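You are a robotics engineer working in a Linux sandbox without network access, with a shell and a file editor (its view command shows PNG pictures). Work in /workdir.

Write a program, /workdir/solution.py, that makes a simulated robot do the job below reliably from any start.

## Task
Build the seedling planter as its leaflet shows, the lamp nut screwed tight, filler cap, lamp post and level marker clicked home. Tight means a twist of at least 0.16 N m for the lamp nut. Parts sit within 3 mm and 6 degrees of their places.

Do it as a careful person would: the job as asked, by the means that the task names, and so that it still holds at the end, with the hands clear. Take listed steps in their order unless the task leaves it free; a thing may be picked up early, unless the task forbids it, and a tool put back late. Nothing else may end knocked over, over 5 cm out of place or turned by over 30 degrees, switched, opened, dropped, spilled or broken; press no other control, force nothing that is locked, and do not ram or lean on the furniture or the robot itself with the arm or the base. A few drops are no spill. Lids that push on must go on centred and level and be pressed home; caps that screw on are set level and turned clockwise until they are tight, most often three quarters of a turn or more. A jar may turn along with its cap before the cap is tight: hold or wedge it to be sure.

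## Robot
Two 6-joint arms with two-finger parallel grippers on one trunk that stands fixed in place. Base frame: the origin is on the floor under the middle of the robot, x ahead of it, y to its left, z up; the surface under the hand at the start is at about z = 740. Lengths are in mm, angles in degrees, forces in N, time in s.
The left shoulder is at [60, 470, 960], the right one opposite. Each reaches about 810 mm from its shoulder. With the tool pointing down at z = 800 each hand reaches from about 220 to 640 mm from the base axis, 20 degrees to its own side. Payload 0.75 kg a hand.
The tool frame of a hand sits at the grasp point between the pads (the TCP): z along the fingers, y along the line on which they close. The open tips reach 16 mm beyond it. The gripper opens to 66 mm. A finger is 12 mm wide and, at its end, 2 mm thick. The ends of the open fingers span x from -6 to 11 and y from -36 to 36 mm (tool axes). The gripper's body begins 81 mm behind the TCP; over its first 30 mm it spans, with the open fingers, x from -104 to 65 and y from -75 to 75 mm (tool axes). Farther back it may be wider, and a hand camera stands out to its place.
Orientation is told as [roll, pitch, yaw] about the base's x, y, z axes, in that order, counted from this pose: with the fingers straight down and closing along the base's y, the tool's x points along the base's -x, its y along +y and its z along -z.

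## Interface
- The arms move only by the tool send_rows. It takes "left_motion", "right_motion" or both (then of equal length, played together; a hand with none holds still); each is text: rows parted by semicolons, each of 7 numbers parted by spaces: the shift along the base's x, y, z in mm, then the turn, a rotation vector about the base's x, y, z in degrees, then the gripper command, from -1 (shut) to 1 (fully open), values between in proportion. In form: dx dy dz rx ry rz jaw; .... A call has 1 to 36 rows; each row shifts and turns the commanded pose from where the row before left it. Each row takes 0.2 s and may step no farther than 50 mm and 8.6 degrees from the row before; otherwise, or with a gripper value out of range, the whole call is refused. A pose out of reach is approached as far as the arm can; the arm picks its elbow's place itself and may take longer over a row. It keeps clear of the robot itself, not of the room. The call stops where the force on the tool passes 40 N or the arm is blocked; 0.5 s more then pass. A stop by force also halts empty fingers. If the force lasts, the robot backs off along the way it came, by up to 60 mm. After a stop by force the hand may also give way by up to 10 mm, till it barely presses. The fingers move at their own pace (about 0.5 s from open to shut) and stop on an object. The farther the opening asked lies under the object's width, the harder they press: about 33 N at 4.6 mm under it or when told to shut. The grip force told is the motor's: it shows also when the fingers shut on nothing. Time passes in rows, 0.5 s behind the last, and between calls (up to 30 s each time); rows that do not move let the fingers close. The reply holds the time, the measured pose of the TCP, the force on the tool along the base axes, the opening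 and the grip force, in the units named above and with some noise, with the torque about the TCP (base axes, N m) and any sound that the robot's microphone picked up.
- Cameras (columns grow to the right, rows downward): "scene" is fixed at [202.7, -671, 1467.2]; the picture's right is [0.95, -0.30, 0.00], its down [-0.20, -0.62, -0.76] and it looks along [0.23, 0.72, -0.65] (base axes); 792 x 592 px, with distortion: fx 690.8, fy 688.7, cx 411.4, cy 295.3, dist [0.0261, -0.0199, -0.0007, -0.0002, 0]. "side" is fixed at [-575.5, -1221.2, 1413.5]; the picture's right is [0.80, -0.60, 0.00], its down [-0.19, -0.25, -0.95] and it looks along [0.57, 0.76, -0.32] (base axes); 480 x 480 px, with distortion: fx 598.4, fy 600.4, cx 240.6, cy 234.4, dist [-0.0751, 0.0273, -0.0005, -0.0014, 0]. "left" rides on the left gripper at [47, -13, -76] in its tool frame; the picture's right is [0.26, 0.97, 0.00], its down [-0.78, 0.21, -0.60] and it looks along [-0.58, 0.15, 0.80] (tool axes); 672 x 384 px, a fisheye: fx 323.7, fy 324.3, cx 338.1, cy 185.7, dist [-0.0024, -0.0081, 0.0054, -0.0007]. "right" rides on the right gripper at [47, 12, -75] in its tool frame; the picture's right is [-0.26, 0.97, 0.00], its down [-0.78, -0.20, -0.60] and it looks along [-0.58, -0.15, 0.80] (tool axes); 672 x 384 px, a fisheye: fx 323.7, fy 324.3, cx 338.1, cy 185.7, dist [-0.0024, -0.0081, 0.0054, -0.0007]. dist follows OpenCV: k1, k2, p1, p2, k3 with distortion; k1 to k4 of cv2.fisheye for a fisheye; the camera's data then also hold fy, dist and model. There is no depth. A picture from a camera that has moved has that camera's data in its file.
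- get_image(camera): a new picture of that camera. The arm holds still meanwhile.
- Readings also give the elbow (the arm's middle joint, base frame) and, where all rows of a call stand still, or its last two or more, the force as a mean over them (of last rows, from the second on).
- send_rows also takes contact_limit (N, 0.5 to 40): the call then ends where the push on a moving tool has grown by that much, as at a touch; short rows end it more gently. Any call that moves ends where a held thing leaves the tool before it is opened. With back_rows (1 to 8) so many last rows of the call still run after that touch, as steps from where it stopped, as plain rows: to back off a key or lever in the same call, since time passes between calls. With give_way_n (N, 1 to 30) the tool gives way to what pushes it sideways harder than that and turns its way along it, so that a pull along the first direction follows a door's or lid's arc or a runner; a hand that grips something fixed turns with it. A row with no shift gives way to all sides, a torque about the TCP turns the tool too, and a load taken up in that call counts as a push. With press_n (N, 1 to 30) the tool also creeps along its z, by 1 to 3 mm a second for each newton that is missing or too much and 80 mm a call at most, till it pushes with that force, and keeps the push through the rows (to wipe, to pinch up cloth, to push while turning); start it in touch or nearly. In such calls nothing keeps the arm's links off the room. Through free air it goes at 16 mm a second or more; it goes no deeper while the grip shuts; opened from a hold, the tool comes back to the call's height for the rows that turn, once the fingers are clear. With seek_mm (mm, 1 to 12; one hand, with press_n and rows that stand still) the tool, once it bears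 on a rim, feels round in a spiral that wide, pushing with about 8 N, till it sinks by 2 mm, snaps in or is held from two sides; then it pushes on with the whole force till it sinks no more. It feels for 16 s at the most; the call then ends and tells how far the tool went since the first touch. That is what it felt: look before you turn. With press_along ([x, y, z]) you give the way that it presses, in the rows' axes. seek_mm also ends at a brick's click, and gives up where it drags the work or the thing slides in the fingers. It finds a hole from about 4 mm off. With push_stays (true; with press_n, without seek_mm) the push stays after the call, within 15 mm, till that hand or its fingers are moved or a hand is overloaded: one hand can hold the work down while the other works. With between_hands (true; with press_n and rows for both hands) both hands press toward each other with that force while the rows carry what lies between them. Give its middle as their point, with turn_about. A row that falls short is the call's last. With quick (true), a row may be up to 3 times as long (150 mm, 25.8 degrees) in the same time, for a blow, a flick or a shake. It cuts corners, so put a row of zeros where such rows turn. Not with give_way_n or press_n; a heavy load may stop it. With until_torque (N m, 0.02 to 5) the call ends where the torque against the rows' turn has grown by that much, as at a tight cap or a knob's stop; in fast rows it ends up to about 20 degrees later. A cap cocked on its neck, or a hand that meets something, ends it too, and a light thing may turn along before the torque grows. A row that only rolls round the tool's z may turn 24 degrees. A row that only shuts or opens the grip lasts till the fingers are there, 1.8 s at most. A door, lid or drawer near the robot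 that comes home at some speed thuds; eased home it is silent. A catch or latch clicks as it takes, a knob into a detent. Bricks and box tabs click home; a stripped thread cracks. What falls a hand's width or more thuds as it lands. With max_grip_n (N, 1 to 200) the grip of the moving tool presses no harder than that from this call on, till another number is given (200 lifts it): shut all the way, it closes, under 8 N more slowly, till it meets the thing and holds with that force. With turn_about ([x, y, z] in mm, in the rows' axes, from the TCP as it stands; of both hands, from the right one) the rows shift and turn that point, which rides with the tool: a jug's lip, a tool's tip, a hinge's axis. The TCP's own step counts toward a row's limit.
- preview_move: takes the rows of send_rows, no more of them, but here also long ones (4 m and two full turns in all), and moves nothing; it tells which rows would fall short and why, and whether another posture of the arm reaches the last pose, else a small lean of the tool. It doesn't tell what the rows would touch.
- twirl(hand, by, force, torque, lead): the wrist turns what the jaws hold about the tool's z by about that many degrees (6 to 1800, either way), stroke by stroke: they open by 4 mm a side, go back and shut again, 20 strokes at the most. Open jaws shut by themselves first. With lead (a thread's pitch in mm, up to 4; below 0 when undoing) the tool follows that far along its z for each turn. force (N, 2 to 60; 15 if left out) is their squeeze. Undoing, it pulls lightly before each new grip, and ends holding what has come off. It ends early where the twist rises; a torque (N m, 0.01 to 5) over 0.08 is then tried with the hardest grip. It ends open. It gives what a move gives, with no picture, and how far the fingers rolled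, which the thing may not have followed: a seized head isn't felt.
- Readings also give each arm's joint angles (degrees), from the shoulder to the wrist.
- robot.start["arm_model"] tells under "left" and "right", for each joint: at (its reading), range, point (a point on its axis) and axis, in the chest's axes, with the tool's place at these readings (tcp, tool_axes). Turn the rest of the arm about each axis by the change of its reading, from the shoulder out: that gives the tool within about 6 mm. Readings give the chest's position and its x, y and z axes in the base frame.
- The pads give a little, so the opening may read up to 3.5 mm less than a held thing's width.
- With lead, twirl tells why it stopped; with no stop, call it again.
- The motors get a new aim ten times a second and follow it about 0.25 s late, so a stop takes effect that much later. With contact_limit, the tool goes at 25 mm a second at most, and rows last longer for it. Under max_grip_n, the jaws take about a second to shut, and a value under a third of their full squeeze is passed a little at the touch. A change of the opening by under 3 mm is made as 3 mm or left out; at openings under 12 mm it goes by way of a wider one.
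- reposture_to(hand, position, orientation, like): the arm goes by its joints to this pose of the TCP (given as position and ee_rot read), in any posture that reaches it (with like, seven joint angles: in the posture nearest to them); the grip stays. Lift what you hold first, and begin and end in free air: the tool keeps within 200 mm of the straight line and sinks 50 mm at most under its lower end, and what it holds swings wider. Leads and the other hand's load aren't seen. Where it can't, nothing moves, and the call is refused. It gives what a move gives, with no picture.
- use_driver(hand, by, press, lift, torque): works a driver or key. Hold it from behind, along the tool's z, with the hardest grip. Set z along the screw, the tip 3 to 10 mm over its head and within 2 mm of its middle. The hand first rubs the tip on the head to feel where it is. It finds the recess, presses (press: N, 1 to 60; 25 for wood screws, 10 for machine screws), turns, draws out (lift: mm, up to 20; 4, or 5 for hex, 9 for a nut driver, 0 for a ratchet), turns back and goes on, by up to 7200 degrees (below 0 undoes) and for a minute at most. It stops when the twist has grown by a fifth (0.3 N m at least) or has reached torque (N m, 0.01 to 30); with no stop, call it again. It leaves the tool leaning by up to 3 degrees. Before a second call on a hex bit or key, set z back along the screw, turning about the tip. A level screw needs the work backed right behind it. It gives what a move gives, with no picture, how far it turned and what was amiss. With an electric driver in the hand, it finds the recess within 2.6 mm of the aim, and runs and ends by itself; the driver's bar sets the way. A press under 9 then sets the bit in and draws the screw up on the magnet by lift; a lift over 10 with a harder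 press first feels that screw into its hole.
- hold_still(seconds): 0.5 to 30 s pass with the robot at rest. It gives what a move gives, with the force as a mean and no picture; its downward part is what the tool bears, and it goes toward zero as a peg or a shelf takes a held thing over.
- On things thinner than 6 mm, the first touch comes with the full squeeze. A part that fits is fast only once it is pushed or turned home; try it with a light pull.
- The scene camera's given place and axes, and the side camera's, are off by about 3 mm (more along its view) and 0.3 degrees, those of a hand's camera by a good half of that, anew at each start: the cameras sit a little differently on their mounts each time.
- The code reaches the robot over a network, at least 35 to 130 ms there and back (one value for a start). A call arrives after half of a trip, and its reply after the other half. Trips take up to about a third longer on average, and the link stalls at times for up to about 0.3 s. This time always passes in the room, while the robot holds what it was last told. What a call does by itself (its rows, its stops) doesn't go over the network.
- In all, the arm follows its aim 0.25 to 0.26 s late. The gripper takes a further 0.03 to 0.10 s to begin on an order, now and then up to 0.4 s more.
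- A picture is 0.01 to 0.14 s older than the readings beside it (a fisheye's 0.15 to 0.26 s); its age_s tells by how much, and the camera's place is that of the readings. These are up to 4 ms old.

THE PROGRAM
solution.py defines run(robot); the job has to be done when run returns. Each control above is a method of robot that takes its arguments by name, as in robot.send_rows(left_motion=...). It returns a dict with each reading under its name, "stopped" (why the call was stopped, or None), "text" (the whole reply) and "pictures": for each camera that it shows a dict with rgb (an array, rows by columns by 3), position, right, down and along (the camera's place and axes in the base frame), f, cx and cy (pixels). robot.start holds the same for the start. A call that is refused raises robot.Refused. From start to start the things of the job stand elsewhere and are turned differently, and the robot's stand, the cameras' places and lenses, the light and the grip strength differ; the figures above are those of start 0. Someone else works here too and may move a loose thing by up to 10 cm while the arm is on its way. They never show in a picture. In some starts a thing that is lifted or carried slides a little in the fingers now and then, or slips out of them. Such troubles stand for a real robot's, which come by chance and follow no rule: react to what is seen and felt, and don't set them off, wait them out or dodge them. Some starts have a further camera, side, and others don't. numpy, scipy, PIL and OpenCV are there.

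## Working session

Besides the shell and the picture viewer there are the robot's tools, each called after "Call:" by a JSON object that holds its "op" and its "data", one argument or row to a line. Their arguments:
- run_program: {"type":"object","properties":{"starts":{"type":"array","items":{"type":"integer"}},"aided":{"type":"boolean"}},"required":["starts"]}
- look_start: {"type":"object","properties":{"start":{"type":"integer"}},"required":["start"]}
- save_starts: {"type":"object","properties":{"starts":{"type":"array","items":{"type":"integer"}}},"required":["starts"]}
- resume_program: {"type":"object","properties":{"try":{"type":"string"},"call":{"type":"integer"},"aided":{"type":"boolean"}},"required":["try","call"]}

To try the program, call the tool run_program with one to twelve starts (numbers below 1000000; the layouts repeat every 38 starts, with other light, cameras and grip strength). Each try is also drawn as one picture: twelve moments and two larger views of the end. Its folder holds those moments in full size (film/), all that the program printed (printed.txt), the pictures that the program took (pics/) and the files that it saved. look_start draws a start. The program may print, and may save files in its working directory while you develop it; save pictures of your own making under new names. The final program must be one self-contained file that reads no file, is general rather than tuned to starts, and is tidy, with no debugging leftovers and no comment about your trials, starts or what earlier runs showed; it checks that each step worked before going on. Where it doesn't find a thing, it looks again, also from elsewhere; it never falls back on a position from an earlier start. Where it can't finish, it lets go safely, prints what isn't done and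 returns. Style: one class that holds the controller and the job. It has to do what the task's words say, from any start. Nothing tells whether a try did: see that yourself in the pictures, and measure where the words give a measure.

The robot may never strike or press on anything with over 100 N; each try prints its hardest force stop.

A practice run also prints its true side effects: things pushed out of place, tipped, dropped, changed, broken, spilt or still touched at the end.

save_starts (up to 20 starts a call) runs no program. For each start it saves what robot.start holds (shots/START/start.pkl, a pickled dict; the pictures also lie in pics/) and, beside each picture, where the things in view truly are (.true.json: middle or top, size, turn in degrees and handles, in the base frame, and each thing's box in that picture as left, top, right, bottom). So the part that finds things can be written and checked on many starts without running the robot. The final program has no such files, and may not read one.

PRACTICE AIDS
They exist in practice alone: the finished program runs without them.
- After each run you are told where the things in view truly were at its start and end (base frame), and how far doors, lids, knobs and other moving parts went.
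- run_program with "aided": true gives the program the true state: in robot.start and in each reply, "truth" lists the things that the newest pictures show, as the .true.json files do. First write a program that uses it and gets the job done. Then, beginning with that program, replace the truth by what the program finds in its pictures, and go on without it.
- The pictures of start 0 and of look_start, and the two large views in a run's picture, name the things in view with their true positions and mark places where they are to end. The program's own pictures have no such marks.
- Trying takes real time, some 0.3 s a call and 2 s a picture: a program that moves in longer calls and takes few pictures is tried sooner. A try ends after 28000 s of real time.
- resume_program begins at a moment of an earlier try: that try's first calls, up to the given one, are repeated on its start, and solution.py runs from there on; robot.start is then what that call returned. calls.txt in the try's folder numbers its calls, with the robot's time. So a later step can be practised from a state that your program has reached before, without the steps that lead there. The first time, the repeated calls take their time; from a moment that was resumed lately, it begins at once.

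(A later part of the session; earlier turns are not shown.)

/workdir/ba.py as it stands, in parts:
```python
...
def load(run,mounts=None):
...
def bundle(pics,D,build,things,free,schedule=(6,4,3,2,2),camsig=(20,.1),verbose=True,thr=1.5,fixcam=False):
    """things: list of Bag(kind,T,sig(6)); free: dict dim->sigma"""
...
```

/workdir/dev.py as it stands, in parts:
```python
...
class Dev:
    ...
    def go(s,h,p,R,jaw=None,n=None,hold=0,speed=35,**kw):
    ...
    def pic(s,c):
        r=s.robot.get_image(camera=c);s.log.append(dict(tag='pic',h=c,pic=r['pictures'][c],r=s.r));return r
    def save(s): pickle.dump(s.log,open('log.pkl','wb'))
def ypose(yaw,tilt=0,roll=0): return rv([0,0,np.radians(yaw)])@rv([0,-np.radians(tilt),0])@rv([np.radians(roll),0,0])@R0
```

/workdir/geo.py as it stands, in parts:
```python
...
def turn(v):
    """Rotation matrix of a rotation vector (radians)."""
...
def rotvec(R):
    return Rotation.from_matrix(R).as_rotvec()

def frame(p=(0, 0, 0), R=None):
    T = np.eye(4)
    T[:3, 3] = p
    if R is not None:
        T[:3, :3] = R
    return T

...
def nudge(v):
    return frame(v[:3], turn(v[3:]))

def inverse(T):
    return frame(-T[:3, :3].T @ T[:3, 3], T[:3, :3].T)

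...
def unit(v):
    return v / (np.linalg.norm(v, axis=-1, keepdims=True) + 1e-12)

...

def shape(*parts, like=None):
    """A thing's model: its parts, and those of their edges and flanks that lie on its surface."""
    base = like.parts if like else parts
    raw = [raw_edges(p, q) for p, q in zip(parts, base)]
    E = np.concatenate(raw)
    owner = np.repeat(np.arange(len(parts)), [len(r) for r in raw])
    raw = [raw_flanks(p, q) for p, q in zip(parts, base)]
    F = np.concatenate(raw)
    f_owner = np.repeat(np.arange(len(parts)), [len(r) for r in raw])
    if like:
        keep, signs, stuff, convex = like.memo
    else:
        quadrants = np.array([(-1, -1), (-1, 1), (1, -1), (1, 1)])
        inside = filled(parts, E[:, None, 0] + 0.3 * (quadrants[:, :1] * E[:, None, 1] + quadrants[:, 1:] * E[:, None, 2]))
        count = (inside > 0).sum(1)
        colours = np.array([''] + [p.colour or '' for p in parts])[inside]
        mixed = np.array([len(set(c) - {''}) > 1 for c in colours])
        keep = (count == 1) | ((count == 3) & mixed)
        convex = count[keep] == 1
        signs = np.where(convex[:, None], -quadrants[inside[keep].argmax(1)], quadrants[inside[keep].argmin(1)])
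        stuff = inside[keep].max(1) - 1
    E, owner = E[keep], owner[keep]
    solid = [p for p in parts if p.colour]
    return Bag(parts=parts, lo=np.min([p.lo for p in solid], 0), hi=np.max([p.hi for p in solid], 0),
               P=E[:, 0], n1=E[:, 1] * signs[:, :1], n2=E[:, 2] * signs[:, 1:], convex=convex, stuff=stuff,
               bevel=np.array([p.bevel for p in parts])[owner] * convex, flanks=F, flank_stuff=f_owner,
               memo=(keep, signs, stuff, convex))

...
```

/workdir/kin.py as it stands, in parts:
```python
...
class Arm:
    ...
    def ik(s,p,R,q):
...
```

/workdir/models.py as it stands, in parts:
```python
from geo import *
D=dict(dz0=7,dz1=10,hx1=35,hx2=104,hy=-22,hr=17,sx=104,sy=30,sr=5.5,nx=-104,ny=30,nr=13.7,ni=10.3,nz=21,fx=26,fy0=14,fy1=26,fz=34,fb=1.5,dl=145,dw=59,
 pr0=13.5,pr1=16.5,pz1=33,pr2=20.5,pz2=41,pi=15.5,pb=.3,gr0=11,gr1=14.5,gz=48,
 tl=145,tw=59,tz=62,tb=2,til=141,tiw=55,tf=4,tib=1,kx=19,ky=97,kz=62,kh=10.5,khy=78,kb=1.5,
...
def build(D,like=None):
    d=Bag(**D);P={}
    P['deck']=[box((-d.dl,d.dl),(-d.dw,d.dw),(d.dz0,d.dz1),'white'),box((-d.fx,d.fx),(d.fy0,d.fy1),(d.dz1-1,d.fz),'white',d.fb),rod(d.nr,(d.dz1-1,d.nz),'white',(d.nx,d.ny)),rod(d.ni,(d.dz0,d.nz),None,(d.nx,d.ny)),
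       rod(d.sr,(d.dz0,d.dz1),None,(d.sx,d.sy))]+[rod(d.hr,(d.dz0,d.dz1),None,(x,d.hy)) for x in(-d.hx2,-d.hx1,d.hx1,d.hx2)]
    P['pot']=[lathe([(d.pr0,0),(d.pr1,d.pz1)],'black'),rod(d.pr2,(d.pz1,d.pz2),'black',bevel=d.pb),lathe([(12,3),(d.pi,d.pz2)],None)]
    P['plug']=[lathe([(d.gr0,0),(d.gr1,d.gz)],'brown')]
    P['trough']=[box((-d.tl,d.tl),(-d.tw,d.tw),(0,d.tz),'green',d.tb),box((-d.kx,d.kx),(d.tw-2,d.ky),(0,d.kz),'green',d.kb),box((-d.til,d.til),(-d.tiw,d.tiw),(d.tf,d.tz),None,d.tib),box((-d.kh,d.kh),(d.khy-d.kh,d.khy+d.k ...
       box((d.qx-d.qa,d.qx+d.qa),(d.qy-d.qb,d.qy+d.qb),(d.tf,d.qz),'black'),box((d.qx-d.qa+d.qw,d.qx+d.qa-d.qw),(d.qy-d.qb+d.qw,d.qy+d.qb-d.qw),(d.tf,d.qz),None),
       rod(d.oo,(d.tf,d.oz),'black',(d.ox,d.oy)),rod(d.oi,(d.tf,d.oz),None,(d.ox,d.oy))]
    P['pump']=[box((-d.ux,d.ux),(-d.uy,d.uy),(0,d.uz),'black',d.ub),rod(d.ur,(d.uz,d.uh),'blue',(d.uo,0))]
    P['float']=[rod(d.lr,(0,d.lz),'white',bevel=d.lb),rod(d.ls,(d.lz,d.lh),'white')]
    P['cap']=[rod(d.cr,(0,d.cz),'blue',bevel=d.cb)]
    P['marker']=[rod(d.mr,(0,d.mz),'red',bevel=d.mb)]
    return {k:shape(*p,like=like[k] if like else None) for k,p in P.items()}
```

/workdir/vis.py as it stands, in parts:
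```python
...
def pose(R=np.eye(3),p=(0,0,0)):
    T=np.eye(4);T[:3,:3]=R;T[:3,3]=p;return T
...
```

```bash
cd /workdir; python3 - <<'E'
s=open('geo.py').read()
s=s.replace("def shape(*parts, like=None):","def shape(*parts, like=None, above=-1.0):")
s=s.replace("keep = (count == 1) | ((count == 3) & mixed)","keep = ((count == 1) | ((count == 3) & mixed)) & (E[:, 0, 2] > above)")
open('geo.py','w').write(s)
s=open('models.py').read()
s=s.replace("like=like[k] if like else None)","like=like[k] if like else None,above={'deck':9}.get(k,-1))")
s=s.replace("dz0=7,dz1=10,hx1=35,hx2=104,hy=-22,hr=17,sx=104,sy=30,sr=5.5,nx=-104,ny=30,nr=13.7,ni=10.3,nz=21,fx=26,fy0=14,fy1=26,fz=34","dz0=7,dz1=10.5,hx1=35,hx2=105,hy=-22,hr=17.5,sx=105,sy=30,sr=5.2,nx=-105,ny=30,nr=13.2,ni=10.1,nz=23,fx=26,fy0=14,fy1=26,fz=33.5")
s=s.replace("pr0=13.5,pr1=16.5,pz1=33,pr2=20.5,pz2=41,pi=15.5,pb=.3,gr0=11,gr1=14.5,gz=48","pr0=13.6,pr1=17.4,pz1=32,pr2=20.2,pz2=41,pi=15,pb=.3,gr0=11.8,gr1=14.9,gz=49.5")
s=s.replace("ox=104","ox=105")
open('models.py','w').write(s)
E
cat > v/b2.py <<'E'
import sys;sys.path.insert(0,'/workdir')
from ba import *
from models import *
X=np.load('v/mounts.npy')
log,pics=load('runs/005_start1',{'left':X[2],'right':X[3]})
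_,things,cams=pickle.load(open('v/b1.pkl','rb'))
for p,c in zip(pics,cams): p.cam=c[0]
bundle(pics,D,build,things,{k:3 for k in 'dz1 hx1 hx2 hy hr sx sy sr nx ny nr ni nz fx fy0 fy1 fz dw pr0 pr1 pz1 pr2 pi gr0 gr1 gz'.split()},(4,3,3,2,2,1.5,1.5))
print([t.T[:2,3] for t in things])
pickle.dump((D,things,[(p.cam,p.told,p.cov,p.n,p.mount,p.r) for p in pics]),open('v/b2.pkl','wb'))
A=kin.Arm(log[0]['r']['arm_model']['left'])
for p in pics:
    T=p.cam@inverse(p.mount);q=np.array(p.r['left_joint angles'])[kin.J]
    qr,_=A.ik(np.array(p.r['left_position']),kin.eul(p.r['left_ee_rot']),q);qt,_=A.ik(T[:3,3],T[:3,:3],q)
    print(qr.round(0),'dq',qt-qr,'dp',T[:3,3]-p.r['left_position'],np.degrees(rotvec(T[:3,:3]@kin.eul(p.r['left_ee_rot']).T)),p.n)
E
time python3 v/b2.py
```

```text
{'deck': 0.12, 'pot': 0.26, 'plug': 0.33}
dz1=10.69, hx1=34.98, hx2=104.89, hy=-21.97, hr=17.38, sx=104.83, sy=29.90, sr=5.23, nx=-104.80, ny=30.01, nr=13.22, ni=10.17, nz=23.01, fx=26.24, fy0=13.74, fy1=25.78, fz=33.05, dw=59.10, pr0=13.52, pr1=17.46, pz1=31.89, pr2=20.10, pi=14.83, gr0=11.89, gr1=14.82, gz=49.50
[array([548., 278.]), array([342.3 , 299.75]), array([488.66, 404.8 ]), array([595.8 , 398.47]), array([777.73, 364.44]), array([372.28, 384.94]), array([528.19, 489.19]), array([608.11, 510.46]), array([695.94, 473.42])]
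[28. 20. 97.  0. 63. 28.] dq [-0.53  1.38 -2.3  -0.21  3.34 -0.81] dp [2.1  4.06 0.56] [ 1.27  2.06 -0.38] 740
[28. 21. 97.  1. 62. 28.] dq [-0.56  1.31 -2.24 -0.18  3.3  -0.82] dp [2.07 4.17 0.74] [ 1.2   2.03 -0.4 ] 776
[29. 22. 96.  2. 64. 30.] dq [-0.56  1.36 -2.31 -0.19  3.37 -0.81] dp [2.16 4.11 0.78] [ 1.21  2.07 -0.43] 762
[29. 23. 95.  3. 65. 31.] dq [-0.57  1.35 -2.41 -0.26  3.44 -0.73] dp [2.56 4.15 1.34] [ 1.21  2.01 -0.43] 719
[30. 24. 94.  4. 66. 32.] dq [-0.57  1.34 -2.38 -0.21  3.46 -0.74] dp [2.28 4.02 1.35] [ 1.17  2.05 -0.47] 680
[29. 24. 94.  3. 65. 31.] dq [-0.56  1.35 -2.33 -0.17  3.39 -0.77] dp [2.11 3.94 0.94] [ 1.15  2.06 -0.46] 703
[29. 24. 95.  2. 65. 30.] dq [-0.56  1.3  -2.24 -0.17  3.32 -0.84] dp [1.95 4.08 0.92] [ 1.14  2.04 -0.47] 713
[28. 23. 96.  2. 63. 29.] dq [-0.55  1.35 -2.3  -0.18  3.38 -0.81] dp [2.01 4.04 0.77] [ 1.19  2.1  -0.42] 705
[28. 22. 97.  0. 63. 28.] dq [-0.52  1.33 -2.23 -0.13  3.28 -0.78] dp [1.83 3.81 0.6 ] [ 1.16  2.07 -0.33] 753
[27. 21. 98. -1. 61. 27.] dq [-0.51  1.38 -2.26 -0.17  3.33 -0.75] dp [1.83 3.95 0.26] [ 1.26  2.12 -0.28] 732
[27. 20. 99. -2. 60. 26.] dq [-0.49  1.39 -2.28 -0.11  3.28 -0.75] dp [1.94 3.64 0.28] [ 1.2   2.1  -0.22] 724
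[ 26.  19. 100.  -3.  60.  25.] dq [-0.42  1.36 -2.27 -0.22  3.33 -0.73] dp [1.74 3.61 0.43] [ 1.32  2.08 -0.28] 757
[ 26.  18. 101.  -3.  58.  23.] dq [-0.41  1.38 -2.21 -0.23  3.23 -0.67] dp [ 1.78  3.66 -0.07] [ 1.32  2.06 -0.2 ] 754
[ 26.  18. 101.  -2.  59.  24.] dq [-0.5   1.35 -2.23 -0.13  3.3  -0.86] dp [1.8  3.9  0.27] [ 1.24  2.13 -0.29] 754
[ 27.  18. 100.  -2.  60.  25.] dq [-0.48  1.37 -2.29 -0.17  3.34 -0.8 ] dp [1.95 3.77 0.47] [ 1.27  2.1  -0.3 ] 744
[27. 19. 99. -1. 61. 26.] dq [-0.45  1.39 -2.26 -0.2   3.31 -0.73] dp [1.8  3.67 0.25] [ 1.3   2.09 -0.31] 755
[28. 20. 98. -0. 62. 27.] dq [-0.49  1.34 -2.25 -0.17  3.3  -0.75] dp [1.84 3.77 0.57] [ 1.23  2.06 -0.32] 744
[28. 21. 97.  1. 63. 28.] dq [-0.52  1.36 -2.33 -0.18  3.39 -0.73] dp [2.04 3.8  0.9 ] [ 1.22  2.07 -0.34] 766
[28. 22. 96.  2. 64. 29.] dq [-0.52  1.35 -2.32 -0.21  3.36 -0.73] dp [2.1  3.9  0.87] [ 1.22  2.04 -0.39] 667
[29. 22. 96.  2. 64. 29.] dq [-0.53  1.38 -2.34 -0.24  3.39 -0.77] dp [2.18 4.07 0.76] [ 1.26  2.05 -0.42] 583
[29. 22. 96.  2. 64. 29.] dq [-0.54  1.35 -2.3  -0.22  3.36 -0.79] dp [2.1  4.09 0.82] [ 1.24  2.04 -0.43] 524
[29. 22. 96.  2. 64. 29.] dq [-0.61  1.28 -2.17 -0.14  3.23 -0.91] dp [2.05 4.44 0.71] [ 1.14  2.02 -0.44] 444
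[29. 22. 96.  2. 64. 29.] dq [-0.69  1.37 -2.34 -0.01  3.43 -1.07] dp [2.29 4.52 0.83] [ 1.08  2.18 -0.47] 219
[29. 22. 96.  2. 64. 29.] dq [-0.56  1.37 -2.33 -0.2   3.4  -0.83] dp [2.14 4.14 0.76] [ 1.23  2.08 -0.44] 762
[ 33.  20. 106.  -8.  53.  71.] dq [-0.79  1.07 -1.9   0.    3.14 -1.2 ] dp [2.74 5.97 0.57] [ 1.53  1.89 -0.04] 874
[ 29.  31.  72.  -1.  77. 127.] dq [-0.53  1.41 -2.52 -0.16  3.55 -1.07] dp [0.91 5.39 0.78] [ 1.3   2.1  -0.49] 631
[ 33.  25.  84.  -1.  74. 109.] dq [-0.56  1.24 -2.03 -0.32  3.16 -0.89] dp [1.62 5.64 0.56] [ 1.51  1.86 -0.36] 727
[ 19.  21.  94.   1.  67. -60.] dq [-0.3   1.29 -2.14  0.09  3.19 -0.65] dp [0.13 1.87 0.76] [ 0.59  2.26 -0.37] 607
[ 16.  28.  78.   1.  75. -98.] dq [-0.36  1.93 -3.32  0.26  4.1  -0.9 ] dp [0.96 1.87 0.85] [ 0.41  2.68 -0.55] 459
[ 16. -18. 136.  10.  38. -19.] dq [-0.24  1.65 -1.62 -0.01  2.41 -0.51] dp [ 0.99 -0.06 -2.34] [ 0.64  2.25 -0.6 ] 788
[ 35.  26.  93. -12.  60.  86.] dq [-0.69  1.06 -1.89 -0.25  3.1  -1.24] dp [2.7  6.96 0.56] [ 1.84  1.69 -0.09] 913
[ 13.   6. 110.   9.  56. -37.] dq [-0.23  1.41 -2.07 -0.01  3.09 -0.4 ] dp [ 0.51  0.58 -0.17] [ 0.39  2.31 -0.61] 682
[ 36.  11. 107.  -8.  57.  57.] dq [-0.78  1.28 -1.96 -0.14  3.15 -1.15] dp [3.09 5.9  0.02] [ 1.83  1.85 -0.05] 983
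[ 31.  26.  83.  -1.  72. 125.] dq [-0.64  1.36 -2.32 -0.09  3.45 -1.32] dp [1.61 5.53 0.64] [ 1.33  2.13 -0.63] 592
[ 35.  24.  84.  -1.  74. 105.] dq [-0.64  1.03 -1.77 -0.29  2.96 -1.09] dp [1.68 6.31 0.85] [ 1.46  1.71 -0.47] 808
[ 19.  20.  92.   1.  71. -65.] dq [-0.27  1.45 -2.36  0.07  3.29 -0.57] dp [0.59 1.6  0.91] [ 0.66  2.28 -0.33] 631
[ 24.  20. 104.   1.  52.   1.] dq [-0.47  1.28 -2.23 -0.14  3.4  -0.72] dp [1.56 3.44 0.07] [ 1.12  2.18 -0.36] 673
[39. 19. 90. -6. 71. 82.] dq [-0.72  1.35 -2.01 -0.33  3.09 -1.24] dp [ 3.22  6.27 -0.11] [ 1.89  1.73 -0.31] 1016
[ 46.  19. 103. -28.  57.  92.] dq [-0.96  1.1  -1.7  -0.11  2.82 -1.47] dp [5.43 8.43 0.39] [2.38 1.13 0.68] 856
[ 26.  -3. 119.  -2.  49.   9.] dq [-0.37  1.52 -1.89 -0.22  2.79 -0.59] dp [ 1.88  2.58 -1.53] [ 1.38  2.04 -0.22] 703
[30. 29. 79. -1. 72. 93.] dq [-0.58  1.12 -2.03 -0.21  3.1  -1.05] dp [1.36 5.74 0.82] [ 1.29  1.82 -0.46] 834
[33. 21. 89. -1. 72. 90.] dq [-0.62  1.24 -2.01 -0.32  3.   -0.82] dp [2.41 5.46 0.63] [ 1.45  1.74 -0.25] 818
[ 25.  36.  76.  -1.  69. 128.] dq [-0.41  1.27 -2.48 -0.22  3.61 -0.88] dp [0.44 4.65 1.14] [ 1.21  2.12 -0.47] 471
[ 27.  39.  54.  -1.  88. 137.] dq [-0.44  1.58 -3.09 -0.17  3.73 -1.  ] dp [0.21 5.11 1.6 ] [ 1.14  1.93 -0.49] 721
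[ 29.  13. 101.  -2.  61.  25.] dq [-0.47  1.48 -2.26 -0.2   3.23 -0.78] dp [ 2.21  3.59 -0.1 ] [ 1.42  2.05 -0.28] 744
[ 39.   0. 116. -10.  57.  53.] dq [-0.87  1.34 -1.76 -0.15  2.84 -1.24] dp [ 3.48  5.67 -0.09] [1.94 1.72 0.  ] 984
[ 32.  12. 102.  -1.  65.  60.] dq [-0.68  1.19 -1.88 -0.21  3.03 -1.04] dp [2.1  5.12 0.8 ] [ 1.42  1.89 -0.39] 973
[ 38.  13. 118. -27.  34.  62.] dq [-0.88  1.06 -1.78  0.44  3.   -1.73] dp [ 5.22  7.88 -0.87] [2.29 1.26 0.61] 761
[ 19.   1. 115.   5.  56. -21.] dq [-0.35  1.47 -1.99 -0.    2.96 -0.6 ] dp [ 1.    1.44 -0.33] [ 0.73  2.27 -0.49] 670
[ 22.  19. 101.   1.  60. -40.] dq [-0.47  1.34 -2.27  0.14  3.4  -0.78] dp [1.05 2.58 0.79] [ 0.73  2.34 -0.32] 613
[ 42.  11. 107. -15.  59.  70.] dq [-0.84  1.31 -1.85 -0.18  3.03 -1.36] dp [ 4.04  6.7  -0.27] [2.24 1.6  0.12] 993
[ 25.  -1. 125.  -2.  36.   5.] dq [-0.49  1.4  -1.78  0.01  2.78 -0.89] dp [ 1.83  2.89 -2.38] [ 1.29  2.07 -0.27] 710
[ 44.   0. 117. -15.  55.  65.] dq [-0.96  1.29 -1.76 -0.15  2.92 -1.35] dp [4.51 6.59 0.05] [2.29 1.47 0.27] 1012
[ 30.  30.  72.  -1.  79. 128.] dq [-0.46  1.38 -2.44 -0.26  3.47 -0.92] dp [0.83 5.2  0.86] [ 1.41  2.   -0.43] 635
real	0m14.461s
user	0m15.039s
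sys	0m0.328s
```

```bash
cd /workdir; cat > v/k4.py <<'E'
import sys;sys.path.insert(0,'/workdir')
from ba import *
from scipy.optimize import least_squares
log=pickle.load(open('runs/005_start1/log.pkl','rb'))
D,things,cams=pickle.load(open('v/b2.pkl','rb'))
A=kin.Arm(log[0]['r']['arm_model']['left'])
cams=cams[:18:4]+cams[23:]
Q=[A.ik(np.array(c[5]['left_position']),kin.eul(c[5]['left_ee_rot']),np.array(c[5]['left_joint angles'])[kin.J])[0] for c in cams]
def grav(q):
    p,R,P,Ax=A.fk(q,True);ms=[(0.8,(P[1]+P[2])/2+(P[2]-P[1])*.18,1),(.55,P[2]+(P[4]-P[2])*.55,2),(.1,P[4],3),(.55,p-R[:,2]*110-R[:,0]*12,5)]
    return np.array([sum(Ax[j]@np.cross((c-P[j])/1000,[0,0,-9.81*m]) for m,c,k in ms if k>=j) for j in range(6)])
G=[grav(q) for q in Q];print(np.mean(G,0),np.std(G,0))
Qm=np.mean(Q,0)
def run(terms):
    sizes=dict(off=6,gain=6,flex=6,world=3,wtilt=3,mount=6,sin=12,links=36)
    def res(z,raw=False):
        v={};i=0
        for k in sizes:
            v[k]=z[i:i+sizes[k]] if k in terms else np.zeros(sizes[k]);i+=sizes[k]*(k in terms)
        out=[];rw=[]
        for q,g,c in zip(Q,G,cams):
            qt=q+v['off']+v['gain']*np.radians(q-Qm)+v['flex']*g+v['sin'][:6]*np.sin(np.radians(q))+v['sin'][6:]*np.cos(np.radians(q))
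            p,R=A.fk(qt);T=frame(p,R)
            if 'links' in terms:
                _,_,P,Ax=A.fk(qt,True);d=np.zeros(3)
                for j,(a,b) in enumerate([(P[1],P[2]),(P[2],P[4]),(P[4],p)]): d+=unit(b-a)*v['links'][j]
                T[:3,3]+=d
            W=frame((548,278,740))@nudge([*v['world'][:2],v['wtilt'][0],*np.radians([*v['wtilt'][1:],v['world'][2]])])@frame((-548,-278,-740))
            E=inverse(c[0])@W@T@c[4]@nudge(np.r_[v['mount'][:3],np.radians(v['mount'][3:])]);e=np.r_[E[:3,3],rotvec(E[:3,:3])]
            out.append(e/[.2,.2,.2,.001,.001,.001]);rw.append(e)
        return (np.array(rw),v) if raw else np.r_[np.concatenate(out),z/5]
    r=least_squares(res,np.zeros(sum(sizes[k] for k in terms)),loss='soft_l1');e,v=res(r.x,True)
    print(terms,'rms mm',e[:,:3].std(0),'deg',np.degrees(e[:,3:].std(0)));print('    ',{k:v[k][:12] for k in terms})
for t in(['off'],['off','world'],['off','world','gain'],['off','world','flex'],['off','world','flex','wtilt'],['off','world','flex','gain'],['off','world','flex','gain','mount'],['off','world','flex','gain','mount','wtilt'],['off','world','flex','sin','mount']): run(t)
E
time python3 v/k4.py
```

```text
[0.   5.04 2.57 0.04 0.04 0.  ] [0.   0.95 0.1  0.07 0.07 0.  ]
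['off'] rms mm [1.1  1.06 1.24] deg [0.11 0.12 0.15]
     {'off': array([-0.56,  1.26, -2.07, -0.14,  3.21, -0.91])}
['off', 'world'] rms mm [0.73 0.4  0.29] deg [0.09 0.12 0.12]
     {'off': array([-0.25,  0.07, -0.18, -0.15,  2.55, -0.51]), 'world': array([ 7.66, -1.71, -0.07])}
['off', 'world', 'gain'] rms mm [0.55 0.37 0.25] deg [0.1  0.11 0.1 ]
     {'off': array([-0.35,  0.33, -0.56, -0.16,  2.65, -0.61]), 'world': array([ 5.74, -1.5 , -0.07]), 'gain': array([-0.63, -0.37, -0.18,  0.32, -0.1 , -0.14])}
['off', 'world', 'flex'] rms mm [0.6  0.3  0.28] deg [0.09 0.13 0.09]
     {'off': array([-0.32,  0.5 , -0.37, -0.05,  2.66, -0.59]), 'world': array([ 6.27, -1.57, -0.06]), 'flex': array([-0.  , -0.05, -0.04, -2.35, -0.61,  0.23])}
['off', 'world', 'flex', 'wtilt'] rms mm [0.55 0.31 0.3 ] deg [0.09 0.12 0.09]
     {'off': array([-0.59, -0.13, -0.88,  0.25,  2.81, -0.7 ]), 'world': array([ 2.83, -0.86, -0.33]), 'flex': array([ 0.  , -0.06,  0.07, -3.47, -0.41, -2.27]), 'wtilt': array([-7.13,  0.56,  0.56])}
['off', 'world', 'flex', 'gain'] rms mm [0.53 0.33 0.19] deg [0.05 0.11 0.09]
     {'off': array([-0.38, -0.17, -0.89, -0.  ,  2.81, -0.63]), 'world': array([ 5.16, -1.42, -0.1 ]), 'flex': array([ 0.  ,  0.12,  0.06, -3.04, -2.05, -0.96]), 'gain': array([-0.52, -0.88, -0.04, -0.75, -0.67, -0.1 ])}
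['off', 'world', 'flex', 'gain', 'mount'] rms mm [0.47 0.3  0.24] deg [0.05 0.1  0.09]
     {'off': array([-0.33, -0.53, -0.4 , -0.02,  2.68, -0.48]), 'world': array([ 5.66, -1.5 ,  0.02]), 'flex': array([-0.  ,  0.17, -0.05, -2.39, -1.13, -2.62]), 'gain': array([-0.31, -1.02,  0.04, -0.59, -0.37, -0.08]), 'mount': array([ 0.34,  0.63,  0.22, -0.02, -0.13,  0.18])}
['off', 'world', 'flex', 'gain', 'mount', 'wtilt'] rms mm [0.45 0.33 0.18] deg [0.05 0.1  0.08]
     {'off': array([-0.39, -0.16, -0.33,  0.16,  2.54, -0.47]), 'world': array([ 7.04, -1.65, -0.07]), 'flex': array([-0.  ,  0.14, -0.02, -1.86, -0.64, -2.  ]), 'gain': array([-0.22, -0.86,  0.05, -0.59, -0.17, -0.07]), 'mount': array([ 0.25,  0.51,  0.56, -0.01, -0.18,  0.2 ]), 'wtilt': array([ 3.24,  0.06, -0.3 ])}
['off', 'world', 'flex', 'sin', 'mount'] rms mm [0.45 0.31 0.21] deg [0.05 0.08 0.09]
     {'off': array([-2.02, -0.58,  0.14,  1.17,  1.48, -0.5 ]), 'world': array([ 6.94, -1.44,  0.12]), 'flex': array([ 0.  , -0.02, -0.04, -1.34, -0.22, -0.92]), 'sin': array([ 0.78,  0.01, -0.21, -0.16,  0.74, -0.02,  1.6 ,  0.85,  0.2 , -1.24,  0.9 ,  0.13]), 'mount': array([ 0.29,  0.82,  0.33, -0.08, -0.17,  0.2 ])}
real	0m29.009s
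user	0m29.082s
sys	0m0.076s
```

```bash
cd /workdir; cat > v/k5.py <<'E'
import sys;sys.path.insert(0,'/workdir')
from ba import *
from scipy.optimize import least_squares
log=pickle.load(open('runs/005_start1/log.pkl','rb'))
D,things,cams=pickle.load(open('v/b2.pkl','rb'))
A=kin.Arm(log[0]['r']['arm_model']['left'])
cams=cams[:18:4]+cams[23:]
Q=np.array([A.ik(np.array(c[5]['left_position']),kin.eul(c[5]['left_ee_rot']),np.array(c[5]['left_joint angles'])[kin.J])[0] for c in cams])
DQ=np.vstack([np.zeros(6),np.diff(Q,axis=0)])
print(np.array([np.sqrt(np.diag(c[2]))*[1,1,1,57,57,57] for c in cams]).mean(0))
for p in cams[5:12]: print((inverse(frame(p[5]['left_position'],kin.eul(p[5]['left_ee_rot'])))@p[1])[:3,3])
def run(terms,show=False):
    sizes=dict(off=6,world=3,wz=1,back=6,mount=6,gain=6,tilts=12)
    def res(z,raw=False):
        v={};i=0
        for k in sizes:
            v[k]=z[i:i+sizes[k]] if k in terms else np.zeros(sizes[k]);i+=sizes[k]*(k in terms)
        out=[];rw=[]
        for q,dq,c in zip(Q,DQ,cams):
            qt=q+v['off']+v['back']*np.tanh(dq)+v['gain']*np.radians(q-Q.mean(0))
            p,R,P,Ax=A.fk(qt,True);T=frame(p,R)
            if 'tilts' in terms:
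                for j in range(5,-1,-1):
                    u=unit(np.cross(Ax[j],Ax[j+1] if j in(0,2,3,4) else P[2]-P[1] if j==1 else R[:,0]));w=np.cross(Ax[j],u)
                    T=frame(P[j])@frame(R=turn(np.radians(u*v['tilts'][2*j]+w*v['tilts'][2*j+1])))@frame(-P[j])@T
            W=frame((548,278,740))@nudge([*v['world'][:2],v['wz'][0],0,0,np.radians(v['world'][2])])@frame((-548,-278,-740))
            Tc=W@T@c[4]@nudge(np.r_[v['mount'][:3],np.radians(v['mount'][3:])])
            E=inverse(c[0])@Tc;e=np.r_[E[:3,3],rotvec(E[:3,:3])]
            Lc=np.linalg.cholesky(np.linalg.inv(4*c[2]+np.diag([.1,.1,.1,.0005,.0005,.0005])**2));out.append(Lc.T@e)
            T1=c[0]@inverse(c[4]);T2=Tc@inverse(c[4]);rw.append(np.r_[T1[:3,3]-T2[:3,3],np.degrees(rotvec(T1[:3,:3]@T2[:3,:3].T))])
        return (np.array(rw),v) if raw else np.r_[np.concatenate(out),z/5]
    r=least_squares(res,np.zeros(sum(sizes[k] for k in terms)),loss='soft_l1');e,v=res(r.x,True)
    print(terms,'cost %.0f'%r.cost,'rms tcp mm',e[:,:3].std(0),'deg',(e[:,3:].std(0)));print('    ',{k:v[k] for k in terms})
    if show:
        for q,dq,a in zip(Q,DQ,e): print(q.round(),np.sign(dq).astype(int),a)
for t in(['off','world','wz'],['off','world','wz','back'],['off','world','wz','mount'],['off','world','wz','mount','tilts']): run(t)
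run(['off','world','wz','mount'],True)
E
time python3 v/k5.py
```

```text
[0.16 0.16 0.09 0.03 0.03 0.02]
[ 47.08 -11.9  -75.44]
[ 46.85 -12.15 -75.46]
[ 46.55 -12.73 -75.36]
[ 46.69 -12.43 -75.82]
[ 47.61 -12.49 -75.65]
[ 47.78 -12.8  -75.63]
[ 47.49 -12.31 -75.44]
['off', 'world', 'wz'] cost 320 rms tcp mm [0.52 0.69 0.34] deg [0.11 0.12 0.11]
     {'off': array([-0.29, -0.12, -0.08, -0.07,  2.68, -0.66]), 'world': array([ 8.49, -1.76,  0.04]), 'wz': array([-0.63])}
['off', 'world', 'wz', 'back'] cost 279 rms tcp mm [0.57 0.6  0.31] deg [0.11 0.12 0.1 ]
     {'off': array([-0.29, -0.1 , -0.05, -0.09,  2.62, -0.72]), 'world': array([ 8.39, -1.76,  0.11]), 'wz': array([-0.41]), 'back': array([-0.05, -0.  ,  0.01,  0.03,  0.03, -0.06])}
['off', 'world', 'wz', 'mount'] cost 144 rms tcp mm [0.4  0.29 0.32] deg [0.09 0.14 0.1 ]
     {'off': array([-0.21, -0.13,  0.34, -0.03,  2.31, -0.4 ]), 'world': array([ 9.22, -1.82,  0.12]), 'wz': array([1.25]), 'mount': array([ 0.15,  0.24,  0.62, -0.17, -0.18,  0.21])}
['off', 'world', 'wz', 'mount', 'tilts'] cost 115 rms tcp mm [0.31 0.31 0.3 ] deg [0.11 0.1  0.07]
     {'off': array([-0.3 ,  3.32,  0.16,  0.07,  2.77, -0.31]), 'world': array([10.98, -1.88,  0.19]), 'wz': array([0.49]), 'mount': array([ 0.18,  0.48,  0.34,  0.05, -0.15,  0.09]), 'tilts': array([ 0.18,  3.33,  0.17, -0.15, -0.15, -0.07,  0.06,  0.44, -0.07,  0.3 ,  0.14,  0.04])}
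['off', 'world', 'wz', 'mount'] cost 144 rms tcp mm [0.4  0.29 0.32] deg [0.09 0.14 0.1 ]
     {'off': array([-0.21, -0.13,  0.34, -0.03,  2.31, -0.4 ]), 'world': array([ 9.22, -1.82,  0.12]), 'wz': array([1.25]), 'mount': array([ 0.15,  0.24,  0.62, -0.17, -0.18,  0.21])}
[28. 20. 97.  0. 63. 28.] [0 0 0 0 0 0] [ 0.08 -0.04  0.08  0.06 -0.   -0.03]
[30. 24. 94.  4. 66. 32.] [ 1  1 -1  1  1  1] [ 0.09 -0.11  0.23  0.02  0.01  0.02]
[28. 22. 97.  0. 63. 28.] [-1 -1  1 -1 -1 -1] [-0.16 -0.28 -0.27 -0.02  0.    0.03]
[ 26.  18. 101.  -3.  58.  23.] [-1 -1  1 -1 -1 -1] [ 0.   -0.31 -0.3   0.12 -0.03  0.04]
[28. 20. 98. -0. 62. 27.] [ 1  1 -1  1  1  1] [-0.13 -0.3   0.05  0.03 -0.    0.02]
[29. 22. 96.  2. 64. 29.] [ 1  1 -1  1  1  1] [ 0.06  0.02 -0.    0.05  0.03 -0.03]
[ 33.  20. 106.  -8.  53.  71.] [ 1 -1  1 -1 -1  1] [ 0.1   0.15 -0.12 -0.17 -0.02  0.05]
[ 29.  31.  72.  -1.  77. 127.] [-1  1 -1  1  1  1] [-0.66  0.29  0.03 -0.09 -0.17 -0.2 ]
[ 33.  25.  84.  -1.  74. 109.] [ 1 -1  1  1 -1 -1] [-0.57  0.14 -0.39 -0.02 -0.25 -0.05]
[ 19.  21.  94.   1.  67. -60.] [-1 -1  1  1 -1 -1] [-0.41  0.02 -0.17 -0.01 -0.08  0.01]
[ 16.  28.  78.   1.  75. -98.] [-1  1 -1 -1  1 -1] [ 0.89  0.23 -0.   -0.08  0.21 -0.17]
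[ 16. -18. 136.  10.  38. -19.] [ 1 -1  1  1 -1  1] [ 0.07 -0.13  0.56 -0.03  0.11  0.04]
[ 35.  26.  93. -12.  60.  86.] [ 1  1 -1 -1  1  1] [-0.41  0.54 -0.13 -0.   -0.18 -0.17]
[ 13.   6. 110.   9.  56. -37.] [-1 -1  1  1 -1 -1] [ 0.13  0.14  0.47 -0.01  0.08  0.04]
[ 36.  11. 107.  -8.  57.  57.] [ 1  1 -1 -1  1  1] [-0.06  0.14  0.2   0.07  0.05  0.02]
[ 31.  26.  83.  -1.  72. 125.] [-1  1 -1  1  1  1] [-0.12  0.22 -0.11 -0.14 -0.07 -0.33]
[ 35.  24.  84.  -1.  74. 105.] [ 1 -1  1  1  1 -1] [-0.85  0.61 -0.01 -0.14 -0.33 -0.16]
[ 19.  20.  92.   1.  71. -65.] [-1 -1  1  1 -1 -1] [-0.01 -0.36 -0.04  0.03 -0.06  0.04]
[ 24.  20. 104.   1.  52.   1.] [ 1 -1  1 -1 -1  1] [ 0.08  0.17 -0.02  0.09  0.07  0.02]
[39. 19. 90. -6. 71. 82.] [ 1 -1 -1 -1  1  1] [-0.24  0.1  -0.69  0.07 -0.1  -0.19]
[ 46.  19. 103. -28.  57.  92.] [ 1  1  1 -1 -1  1] [-0.21  0.4  -0.8   0.03 -0.05  0.06]
[ 26.  -3. 119.  -2.  49.   9.] [-1 -1  1  1 -1 -1] [ 0.08 -0.71  0.17  0.13  0.    0.04]
[30. 29. 79. -1. 72. 93.] [ 1  1 -1  1  1  1] [-0.82  0.43  0.14 -0.17 -0.3  -0.17]
[33. 21. 89. -1. 72. 90.] [ 1 -1  1  1  1 -1] [ 0.02  0.07 -0.19 -0.07 -0.31  0.07]
[ 25.  36.  76.  -1.  69. 128.] [-1  1 -1 -1 -1  1] [-0.57 -0.09  0.2  -0.04 -0.23 -0.17]
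[ 27.  39.  54.  -1.  88. 137.] [ 1  1 -1  1  1  1] [-1.38  0.19  0.72 -0.17 -0.4  -0.2 ]
[ 29.  13. 101.  -2.  61.  25.] [ 1 -1  1 -1 -1 -1] [ 0.07 -0.63 -0.03  0.11  0.02 -0.01]
[ 39.   0. 116. -10.  57.  53.] [ 1 -1  1 -1 -1  1] [-0.   -0.19  0.26  0.08  0.02  0.  ]
[ 32.  12. 102.  -1.  65.  60.] [-1  1 -1  1  1  1] [-0.26  0.19  0.42 -0.06 -0.1  -0.08]
[ 38.  13. 118. -27.  34.  62.] [ 1  1  1 -1 -1  1] [-0.1   0.34 -0.11  0.05  0.06  0.11]
[ 19.   1. 115.   5.  56. -21.] [-1 -1 -1  1  1 -1] [ 0.19 -0.15  0.42  0.    0.09  0.03]
[ 22.  19. 101.   1.  60. -40.] [ 1  1 -1 -1  1 -1] [ 0.14  0.22  0.13 -0.04  0.1   0.08]
[ 42.  11. 107. -15.  59.  70.] [ 1 -1  1 -1 -1  1] [-0.3  -0.15 -0.49  0.17  0.06 -0.06]
[ 25.  -1. 125.  -2.  36.   5.] [-1 -1  1  1 -1 -1] [ 0.03 -0.25 -0.14  0.03  0.04 -0.02]
[ 44.   0. 117. -15.  55.  65.] [ 1  1 -1 -1  1  1] [-0.11 -0.21  0.53  0.16  0.03  0.06]
[ 30.  30.  72.  -1.  79. 128.] [-1  1 -1  1  1  1] [-0.91 -0.02  0.05 -0.02 -0.24 -0.14]
real	0m25.213s
user	0m25.283s
sys	0m0.068s
```

```bash
cd /workdir; sed -e "s/^Q=np.array.*/Q=np.array([A.ik((c[1]@inverse(MOUNT))[:3,3],(c[1]@inverse(MOUNT))[:3,:3],np.array(c[5]['left_joint angles'])[kin.J])[0] for c in cams])/" -e "s/^run(.*//" -e "s/^for p in cams.*//" v/k5.py > v/k6.py; cat >> v/k6.py <<'E'
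D,things,cams=pickle.load(open('v/b2.pkl','rb'))
for c in cams[:24]:
    t=c[1]@inverse(MOUNT);tr=c[0]@inverse(c[4]);r=c[5]
    pj=A.fk(np.array(r['left_joint angles'])[kin.J])[0]
    print(tr[:3,3]-t[:3,3],tr[:3,3]-r['left_position'],tr[:3,3]-pj,np.degrees(rotvec(t[:3,:3]@kin.eul(r['left_ee_rot']).T)),r['chest position'],r['chest axes'][0])
E
python3 v/k6.py
```

```text
[0.16 0.16 0.09 0.03 0.03 0.02]
['off', 'world', 'wz'] cost 340 rms tcp mm [0.58 0.67 0.39] deg [0.12 0.12 0.15]
     {'off': array([-0.28, -0.08, -0.11,  0.01,  2.62, -0.66]), 'world': array([ 8.22, -1.75,  0.05]), 'wz': array([-0.37])}
['off', 'world', 'wz', 'back'] cost 297 rms tcp mm [0.58 0.56 0.37] deg [0.12 0.12 0.13]
     {'off': array([-0.27, -0.05, -0.15,  0.  ,  2.62, -0.67]), 'world': array([ 8.  , -1.73,  0.08]), 'wz': array([-0.43]), 'back': array([-0.05, -0.  ,  0.01,  0.02,  0.02, -0.07])}
['off', 'world', 'wz', 'mount'] cost 191 rms tcp mm [0.45 0.32 0.38] deg [0.1  0.14 0.14]
     {'off': array([-0.2 , -0.11,  0.34,  0.07,  2.27, -0.46]), 'world': array([ 9.26, -1.82,  0.17]), 'wz': array([1.25]), 'mount': array([ 0.27,  0.27,  0.47, -0.18, -0.17,  0.17])}
['off', 'world', 'wz', 'mount', 'tilts'] cost 165 rms tcp mm [0.37 0.33 0.37] deg [0.11 0.1  0.11]
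     {'off': array([-0.29,  3.89,  0.16,  0.11,  2.91, -0.37]), 'world': array([11.28, -1.89,  0.24]), 'wz': array([0.51]), 'mount': array([ 0.29,  0.37,  0.23, -0.  , -0.16,  0.06]), 'tilts': array([ 0.15,  3.85,  0.21, -0.24, -0.28, -0.12, -0.09,  0.65, -0.14,  0.39,  0.11,  0.04])}
[1.92 3.51 0.76] [2.1  4.06 0.56] [1.97 3.77 0.8 ] [ 0.06 -0.01 -0.08] [-0.1, -0.2, 960.2] [1.0, 0.0, 0.0]
[1.9  3.76 0.83] [2.07 4.17 0.74] [1.96 4.25 0.4 ] [ 0.07 -0.   -0.06] [-0.1, -0.2, 960.2] [1.0, 0.0, 0.0]
[2.18 3.69 0.7 ] [2.16 4.11 0.78] [2.02 4.01 0.63] [ 0.08  0.04 -0.03] [-0.1, -0.2, 960.2] [1.0, 0.0, 0.0]
[2.24 3.56 1.6 ] [2.56 4.15 1.34] [2.34 4.07 1.47] [ 0.12 -0.03 -0.01] [-0.1, -0.2, 960.2] [1.0, 0.0, 0.0]
[2.32 3.65 1.16] [2.28 4.02 1.35] [2.08 4.3  0.93] [ 0.11 -0.04 -0.04] [-0.1, -0.2, 960.2] [1.0, 0.0, 0.0]
[2.11 3.75 0.88] [2.11 3.94 0.94] [1.95 3.94 0.62] [ 0.09 -0.   -0.04] [-0.1, -0.2, 960.2] [1.0, 0.0, 0.0]
[2.23 3.68 1.  ] [1.95 4.08 0.92] [2.05 4.36 0.82] [ 0.11 -0.05 -0.07] [-0.1, -0.2, 960.2] [1.0, 0.0, 0.0]
[1.82 3.37 0.92] [2.01 4.04 0.77] [1.99 4.21 0.93] [ 0.13 -0.01 -0.06] [-0.1, -0.2, 960.2] [1.0, 0.0, 0.0]
[1.59 3.36 0.76] [1.83 3.81 0.6 ] [1.97 3.9  0.59] [ 0.09 -0.01 -0.02] [-0.1, -0.2, 960.2] [1.0, 0.0, 0.0]
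[1.87 3.41 0.64] [1.83 3.95 0.26] [1.54 3.55 0.56] [0.1  0.04 0.02] [-0.1, -0.2, 960.2] [1.0, 0.0, 0.0]
[1.61 3.27 0.42] [1.94 3.64 0.28] [2.2  3.85 0.89] [ 0.07 -0.   -0.  ] [-0.1, -0.2, 960.2] [1.0, 0.0, 0.0]
[2.   3.06 0.29] [1.74 3.61 0.43] [1.78 3.79 0.49] [ 0.1  -0.04 -0.09] [-0.1, -0.2, 960.2] [1.0, 0.0, 0.0]
[1.57 2.99 0.09] [ 1.78  3.66 -0.07] [1.78 3.4  0.39] [ 0.11 -0.08 -0.02] [-0.1, -0.2, 960.2] [1.0, 0.0, 0.0]
[1.63 3.07 0.28] [1.8  3.9  0.27] [2.06 3.88 0.18] [ 0.05  0.01 -0.02] [-0.1, -0.2, 960.2] [1.0, 0.0, 0.0]
[1.88 3.28 0.39] [1.95 3.77 0.47] [ 1.63  3.84 -0.03] [ 0.05 -0.   -0.06] [-0.1, -0.2, 960.2] [1.0, 0.0, 0.0]
[1.99 3.41 0.51] [1.8  3.67 0.25] [1.93 3.86 0.64] [ 0.12  0.03 -0.05] [-0.1, -0.2, 960.2] [1.0, 0.0, 0.0]
[1.92 3.6  0.6 ] [1.84 3.77 0.57] [2.13 4.21 0.17] [ 0.05  0.   -0.02] [-0.1, -0.2, 960.2] [1.0, 0.0, 0.0]
[2.07 3.48 0.74] [2.04 3.8  0.9 ] [1.99 4.22 0.75] [ 0.06  0.01 -0.01] [-0.1, -0.2, 960.2] [1.0, 0.0, 0.0]
[2.02 3.49 0.95] [2.1  3.9  0.87] [1.92 4.2  0.48] [ 0.09 -0.03 -0.02] [-0.1, -0.2, 960.2] [1.0, 0.0, 0.0]
[2.   3.4  0.94] [2.18 4.07 0.76] [2.33 3.54 1.21] [ 0.09 -0.03 -0.06] [-0.1, -0.2, 960.2] [1.0, 0.0, 0.0]
[1.93 3.51 1.01] [2.1  4.09 0.82] [2.35 3.56 1.18] [ 0.1  -0.02 -0.06] [-0.1, -0.2, 960.2] [1.0, 0.0, 0.0]
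[1.9  3.75 0.91] [2.05 4.44 0.71] [1.68 4.09 0.51] [ 0.11  0.   -0.07] [-0.1, -0.2, 960.2] [1.0, 0.0, 0.0]
[2.16 3.83 0.94] [2.29 4.52 0.83] [2.02 4.17 0.53] [ 0.11  0.01 -0.07] [-0.1, -0.2, 960.2] [1.0, 0.0, 0.0]
[2.02 3.55 0.97] [2.14 4.14 0.76] [1.87 3.79 0.46] [ 0.11  0.02 -0.07] [-0.1, -0.2, 960.2] [1.0, 0.0, 0.0]
```

```bash
cd /workdir
cat > solution.py <<'E'
import sys;sys.path.insert(0,'/workdir')
from dev import *
def run(robot):
    d=Dev(robot)
    def look(h,t,dist,yaw,tilt=0,ahead=20):
        R=ypose(yaw,tilt);f=np.array([np.cos(np.radians(yaw)),np.sin(np.radians(yaw)),0])
        a=np.radians(tilt+ahead);cam=np.array(t,float)-dist*(f*np.sin(a)-np.array([0,0,np.cos(a)]));p=cam-R@[47,0,-76]
        qq,e=d.A[h].ik(p,R,d.q(h))
        if e>.1 or qq[2]<22: print('skip',t,yaw,tilt,p);return
        if np.linalg.norm(p-d.cmd[h][0])>60 and min(p[2],d.cmd[h][0][2])<870:
            d.go(h,np.r_[d.cmd[h][0][:2],max(880,d.cmd[h][0][2])],d.cmd[h][1]);d.go(h,np.r_[p[:2],max(880,p[2])],R)
        d.go(h,p,R,hold=1);d.pic(h);print(len([l for l in d.log if l['tag']=='pic'])-1,h,t,yaw,tilt,p.round())
    d.go('right',[300,-300,1000],ypose(0))
    h='left'
    look(h,(570,80,760),230,-40,10);look(h,(570,36,760),230,-40,25);look(h,(600,-60,750),260,-50,25);look(h,(650,30,800),200,-35,30,25)
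    look(h,(570,100,760),230,-90,0);look(h,(540,100,760),260,0,15)
    look(h,(397,163,760),150,-40,0);look(h,(397,163,760),170,-100,15,30);look(h,(397,163,760),170,30,0,35);look(h,(413,79,770),200,-40,20,35);look(h,(413,79,770),190,-90,0,25)
    look(h,(405,10,750),160,-10,10,30);look(h,(405,10,750),200,-100,20,35)
    look(h,(548,278,750),230,-30,35,35);look(h,(548,278,750),230,30,25,40)
    d.go(h,[300,300,1000],ypose(0))
    h='right'
    look(h,(570,-60,760),230,40,15);look(h,(570,0,760),260,45,25);look(h,(640,20,800),240,45,30,25)
    look(h,(430,-100,750),150,40,0);look(h,(400,-150,750),150,0,20,35);look(h,(380,-150,750),150,60,0,20);look(h,(430,-100,750),160,80,20,35)
    look(h,(540,-170,750),230,0,0);look(h,(540,-170,750),230,80,0);look(h,(540,-200,750),230,80,25,35);look(h,(550,-260,750),150,30,0,15);look(h,(550,-260,750),160,0,20,35);look(h,(550,-230,750),200,-60,0,30)
    look(h,(416,-371,760),150,0,0,15);look(h,(416,-371,760),150,0,15,35);look(h,(567,-377,760),160,10,35,35);look(h,(338,-269,760),140,60,0,25)
    look(h,(690,-290,830),200,15,35,35);look(h,(690,-290,900),170,15,35,35);look(h,(690,-290,860),220,45,25,35);look(h,(690,-290,860),220,-10,25,35);look(h,(690,-290,900),220,15,15,20)
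    d.pic('scene')
    d.save()
E
```

```text
(no output)
```

Call:
{"op": "run_program", "data": {
  "starts": [1],
  "aided": true
}}

```text
start 1: the program ran to its end; ended at 129 s after 115 calls; force stops 0; side effects: none; picture: runs/006_start1/film.png
truly, at the start (base frame, mm): planter trough middle [574.0, 36.0, 771.0], turned -99.0 degrees; water pump middle [397.0, 163.0, 765.0], turned -114.0 degrees; level float middle [413.0, 79.0, 782.0], turned -77.0 degrees; planter deck middle [548.0, 278.0, 757.0], turned 5.0 degrees; net pot middle [342.0, 301.0, 760.0], turned -106.0 degrees; seedling plug middle [372.0, 385.0, 770.0], turned -111.0 degrees; grow dome middle [338.0, -269.0, 760.0], turned -130.0 degrees; net pot middle [489.0, 405.0, 760.0], turned -110.0 degrees; seedling plug middle [528.0, 489.0, 770.0], turned -38.0 degrees; grow dome middle [416.0, -371.0, 760.0], turned -126.0 degrees; net pot middle [596.0, 399.0, 760.0], turned -66.0 degrees; seedling plug middle [607.0, 509.0, 770.0], turned -2.0 degrees; grow dome middle [567.0, -377.0, 760.0], turned -73.0 degrees; net pot middle [777.0, 364.0, 760.0], turned -95.0 degrees; seedling plug middle [694.0, 472.0, 770.0], turned 53.0 degrees; grow dome middle [752.0, -351.0, 760.0], turned -87.0 degrees
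truly, at the end (base frame, mm): planter trough middle [574.0, 36.0, 771.0], turned -99.0 degrees; water pump middle [397.0, 163.0, 765.0], turned -114.0 degrees; level float middle [413.0, 79.0, 782.0], turned -77.0 degrees; planter deck middle [548.0, 278.0, 757.0], turned 5.0 degrees; net pot middle [342.0, 301.0, 760.0], turned -106.0 degrees; seedling plug middle [372.0, 385.0, 770.0], turned -111.0 degrees; grow dome middle [338.0, -269.0, 760.0], turned -130.0 degrees; net pot middle [489.0, 405.0, 760.0], turned -110.0 degrees; seedling plug middle [528.0, 489.0, 770.0], turned -38.0 degrees; grow dome middle [416.0, -371.0, 760.0], turned -126.0 degrees; net pot middle [596.0, 399.0, 760.0], turned -66.0 degrees; seedling plug middle [607.0, 509.0, 770.0], turned -2.0 degrees; grow dome middle [567.0, -377.0, 760.0], turned -73.0 degrees; net pot middle [777.0, 364.0, 760.0], turned -95.0 degrees; seedling plug middle [694.0, 472.0, 770.0], turned 53.0 degrees; grow dome middle [752.0, -351.0, 760.0], turned -87.0 degrees
0 left (570, 80, 760) -40 10 [527. 116. 893.]
1 left (570, 36, 760) -40 25 [503.  93. 874.]
2 left (600, -60, 750) -50 25 [530.  24. 885.]
3 left (650, 30, 800) -35 30 [580.  79. 872.]
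skip (570, 100, 760) -90 0 [570.         131.66463296 900.12930278]
4 left (540, 100, 760) 0 15 [456. 100. 912.]
5 left (397, 163, 760) -40 0 [394. 166. 825.]
6 left (397, 163, 760) -100 15 [407. 217. 819.]
7 left (397, 163, 760) 30 0 [353. 138. 823.]
8 left (413, 79, 770) -40 20 [341. 139. 829.]
9 left (413, 79, 770) -90 0 [413. 112. 866.]
10 left (405, 10, 750) -10 10 [362.  18. 806.]
11 left (405, 10, 750) -100 20 [421. 102. 809.]
12 left (548, 278, 750) -30 35 [432. 345. 793.]
13 left (548, 278, 750) 30 25 [432. 211. 798.]
14 right (570, -60, 760) 40 15 [ 519. -103.  887.]
15 right (570, 0, 760) 45 25 [493. -77. 895.]
16 right (640, 20, 800) 45 30 [557. -63. 895.]
17 right (430, -100, 750) 40 0 [ 427. -103.  815.]
18 right (400, -150, 750) 0 20 [ 347. -150.  781.]
19 right (380, -150, 750) 60 0 [ 378. -154.  815.]
20 right (430, -100, 750) 80 20 [ 419. -160.  786.]
21 right (540, -170, 750) 0 0 [ 508. -170.  890.]
22 right (540, -170, 750) 80 0 [ 535. -201.  890.]
23 right (540, -200, 750) 80 25 [ 518. -323.  816.]
24 right (550, -260, 750) 30 0 [ 557. -256.  819.]
25 right (550, -260, 750) 0 20 [ 489. -260.  786.]
26 right (550, -230, 750) -60 0 [ 524. -184.  847.]
27 right (416, -371, 760) 0 0 [ 424. -371.  829.]
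28 right (416, -371, 760) 0 15 [ 366. -371.  795.]
29 right (567, -377, 760) 10 35 [ 500. -389.  779.]
30 right (338, -269, 760) 60 0 [ 332. -280.  811.]
31 right (690, -290, 830) 15 35 [ 588. -317.  863.]
32 right (690, -290, 900) 15 35 [ 615. -310.  923.]
33 right (690, -290, 860) 45 25 [ 608. -372.  921.]
34 right (690, -290, 860) -10 25 [ 576. -270.  921.]
35 right (690, -290, 900) 15 15 [ 631. -306. 1019.]
```

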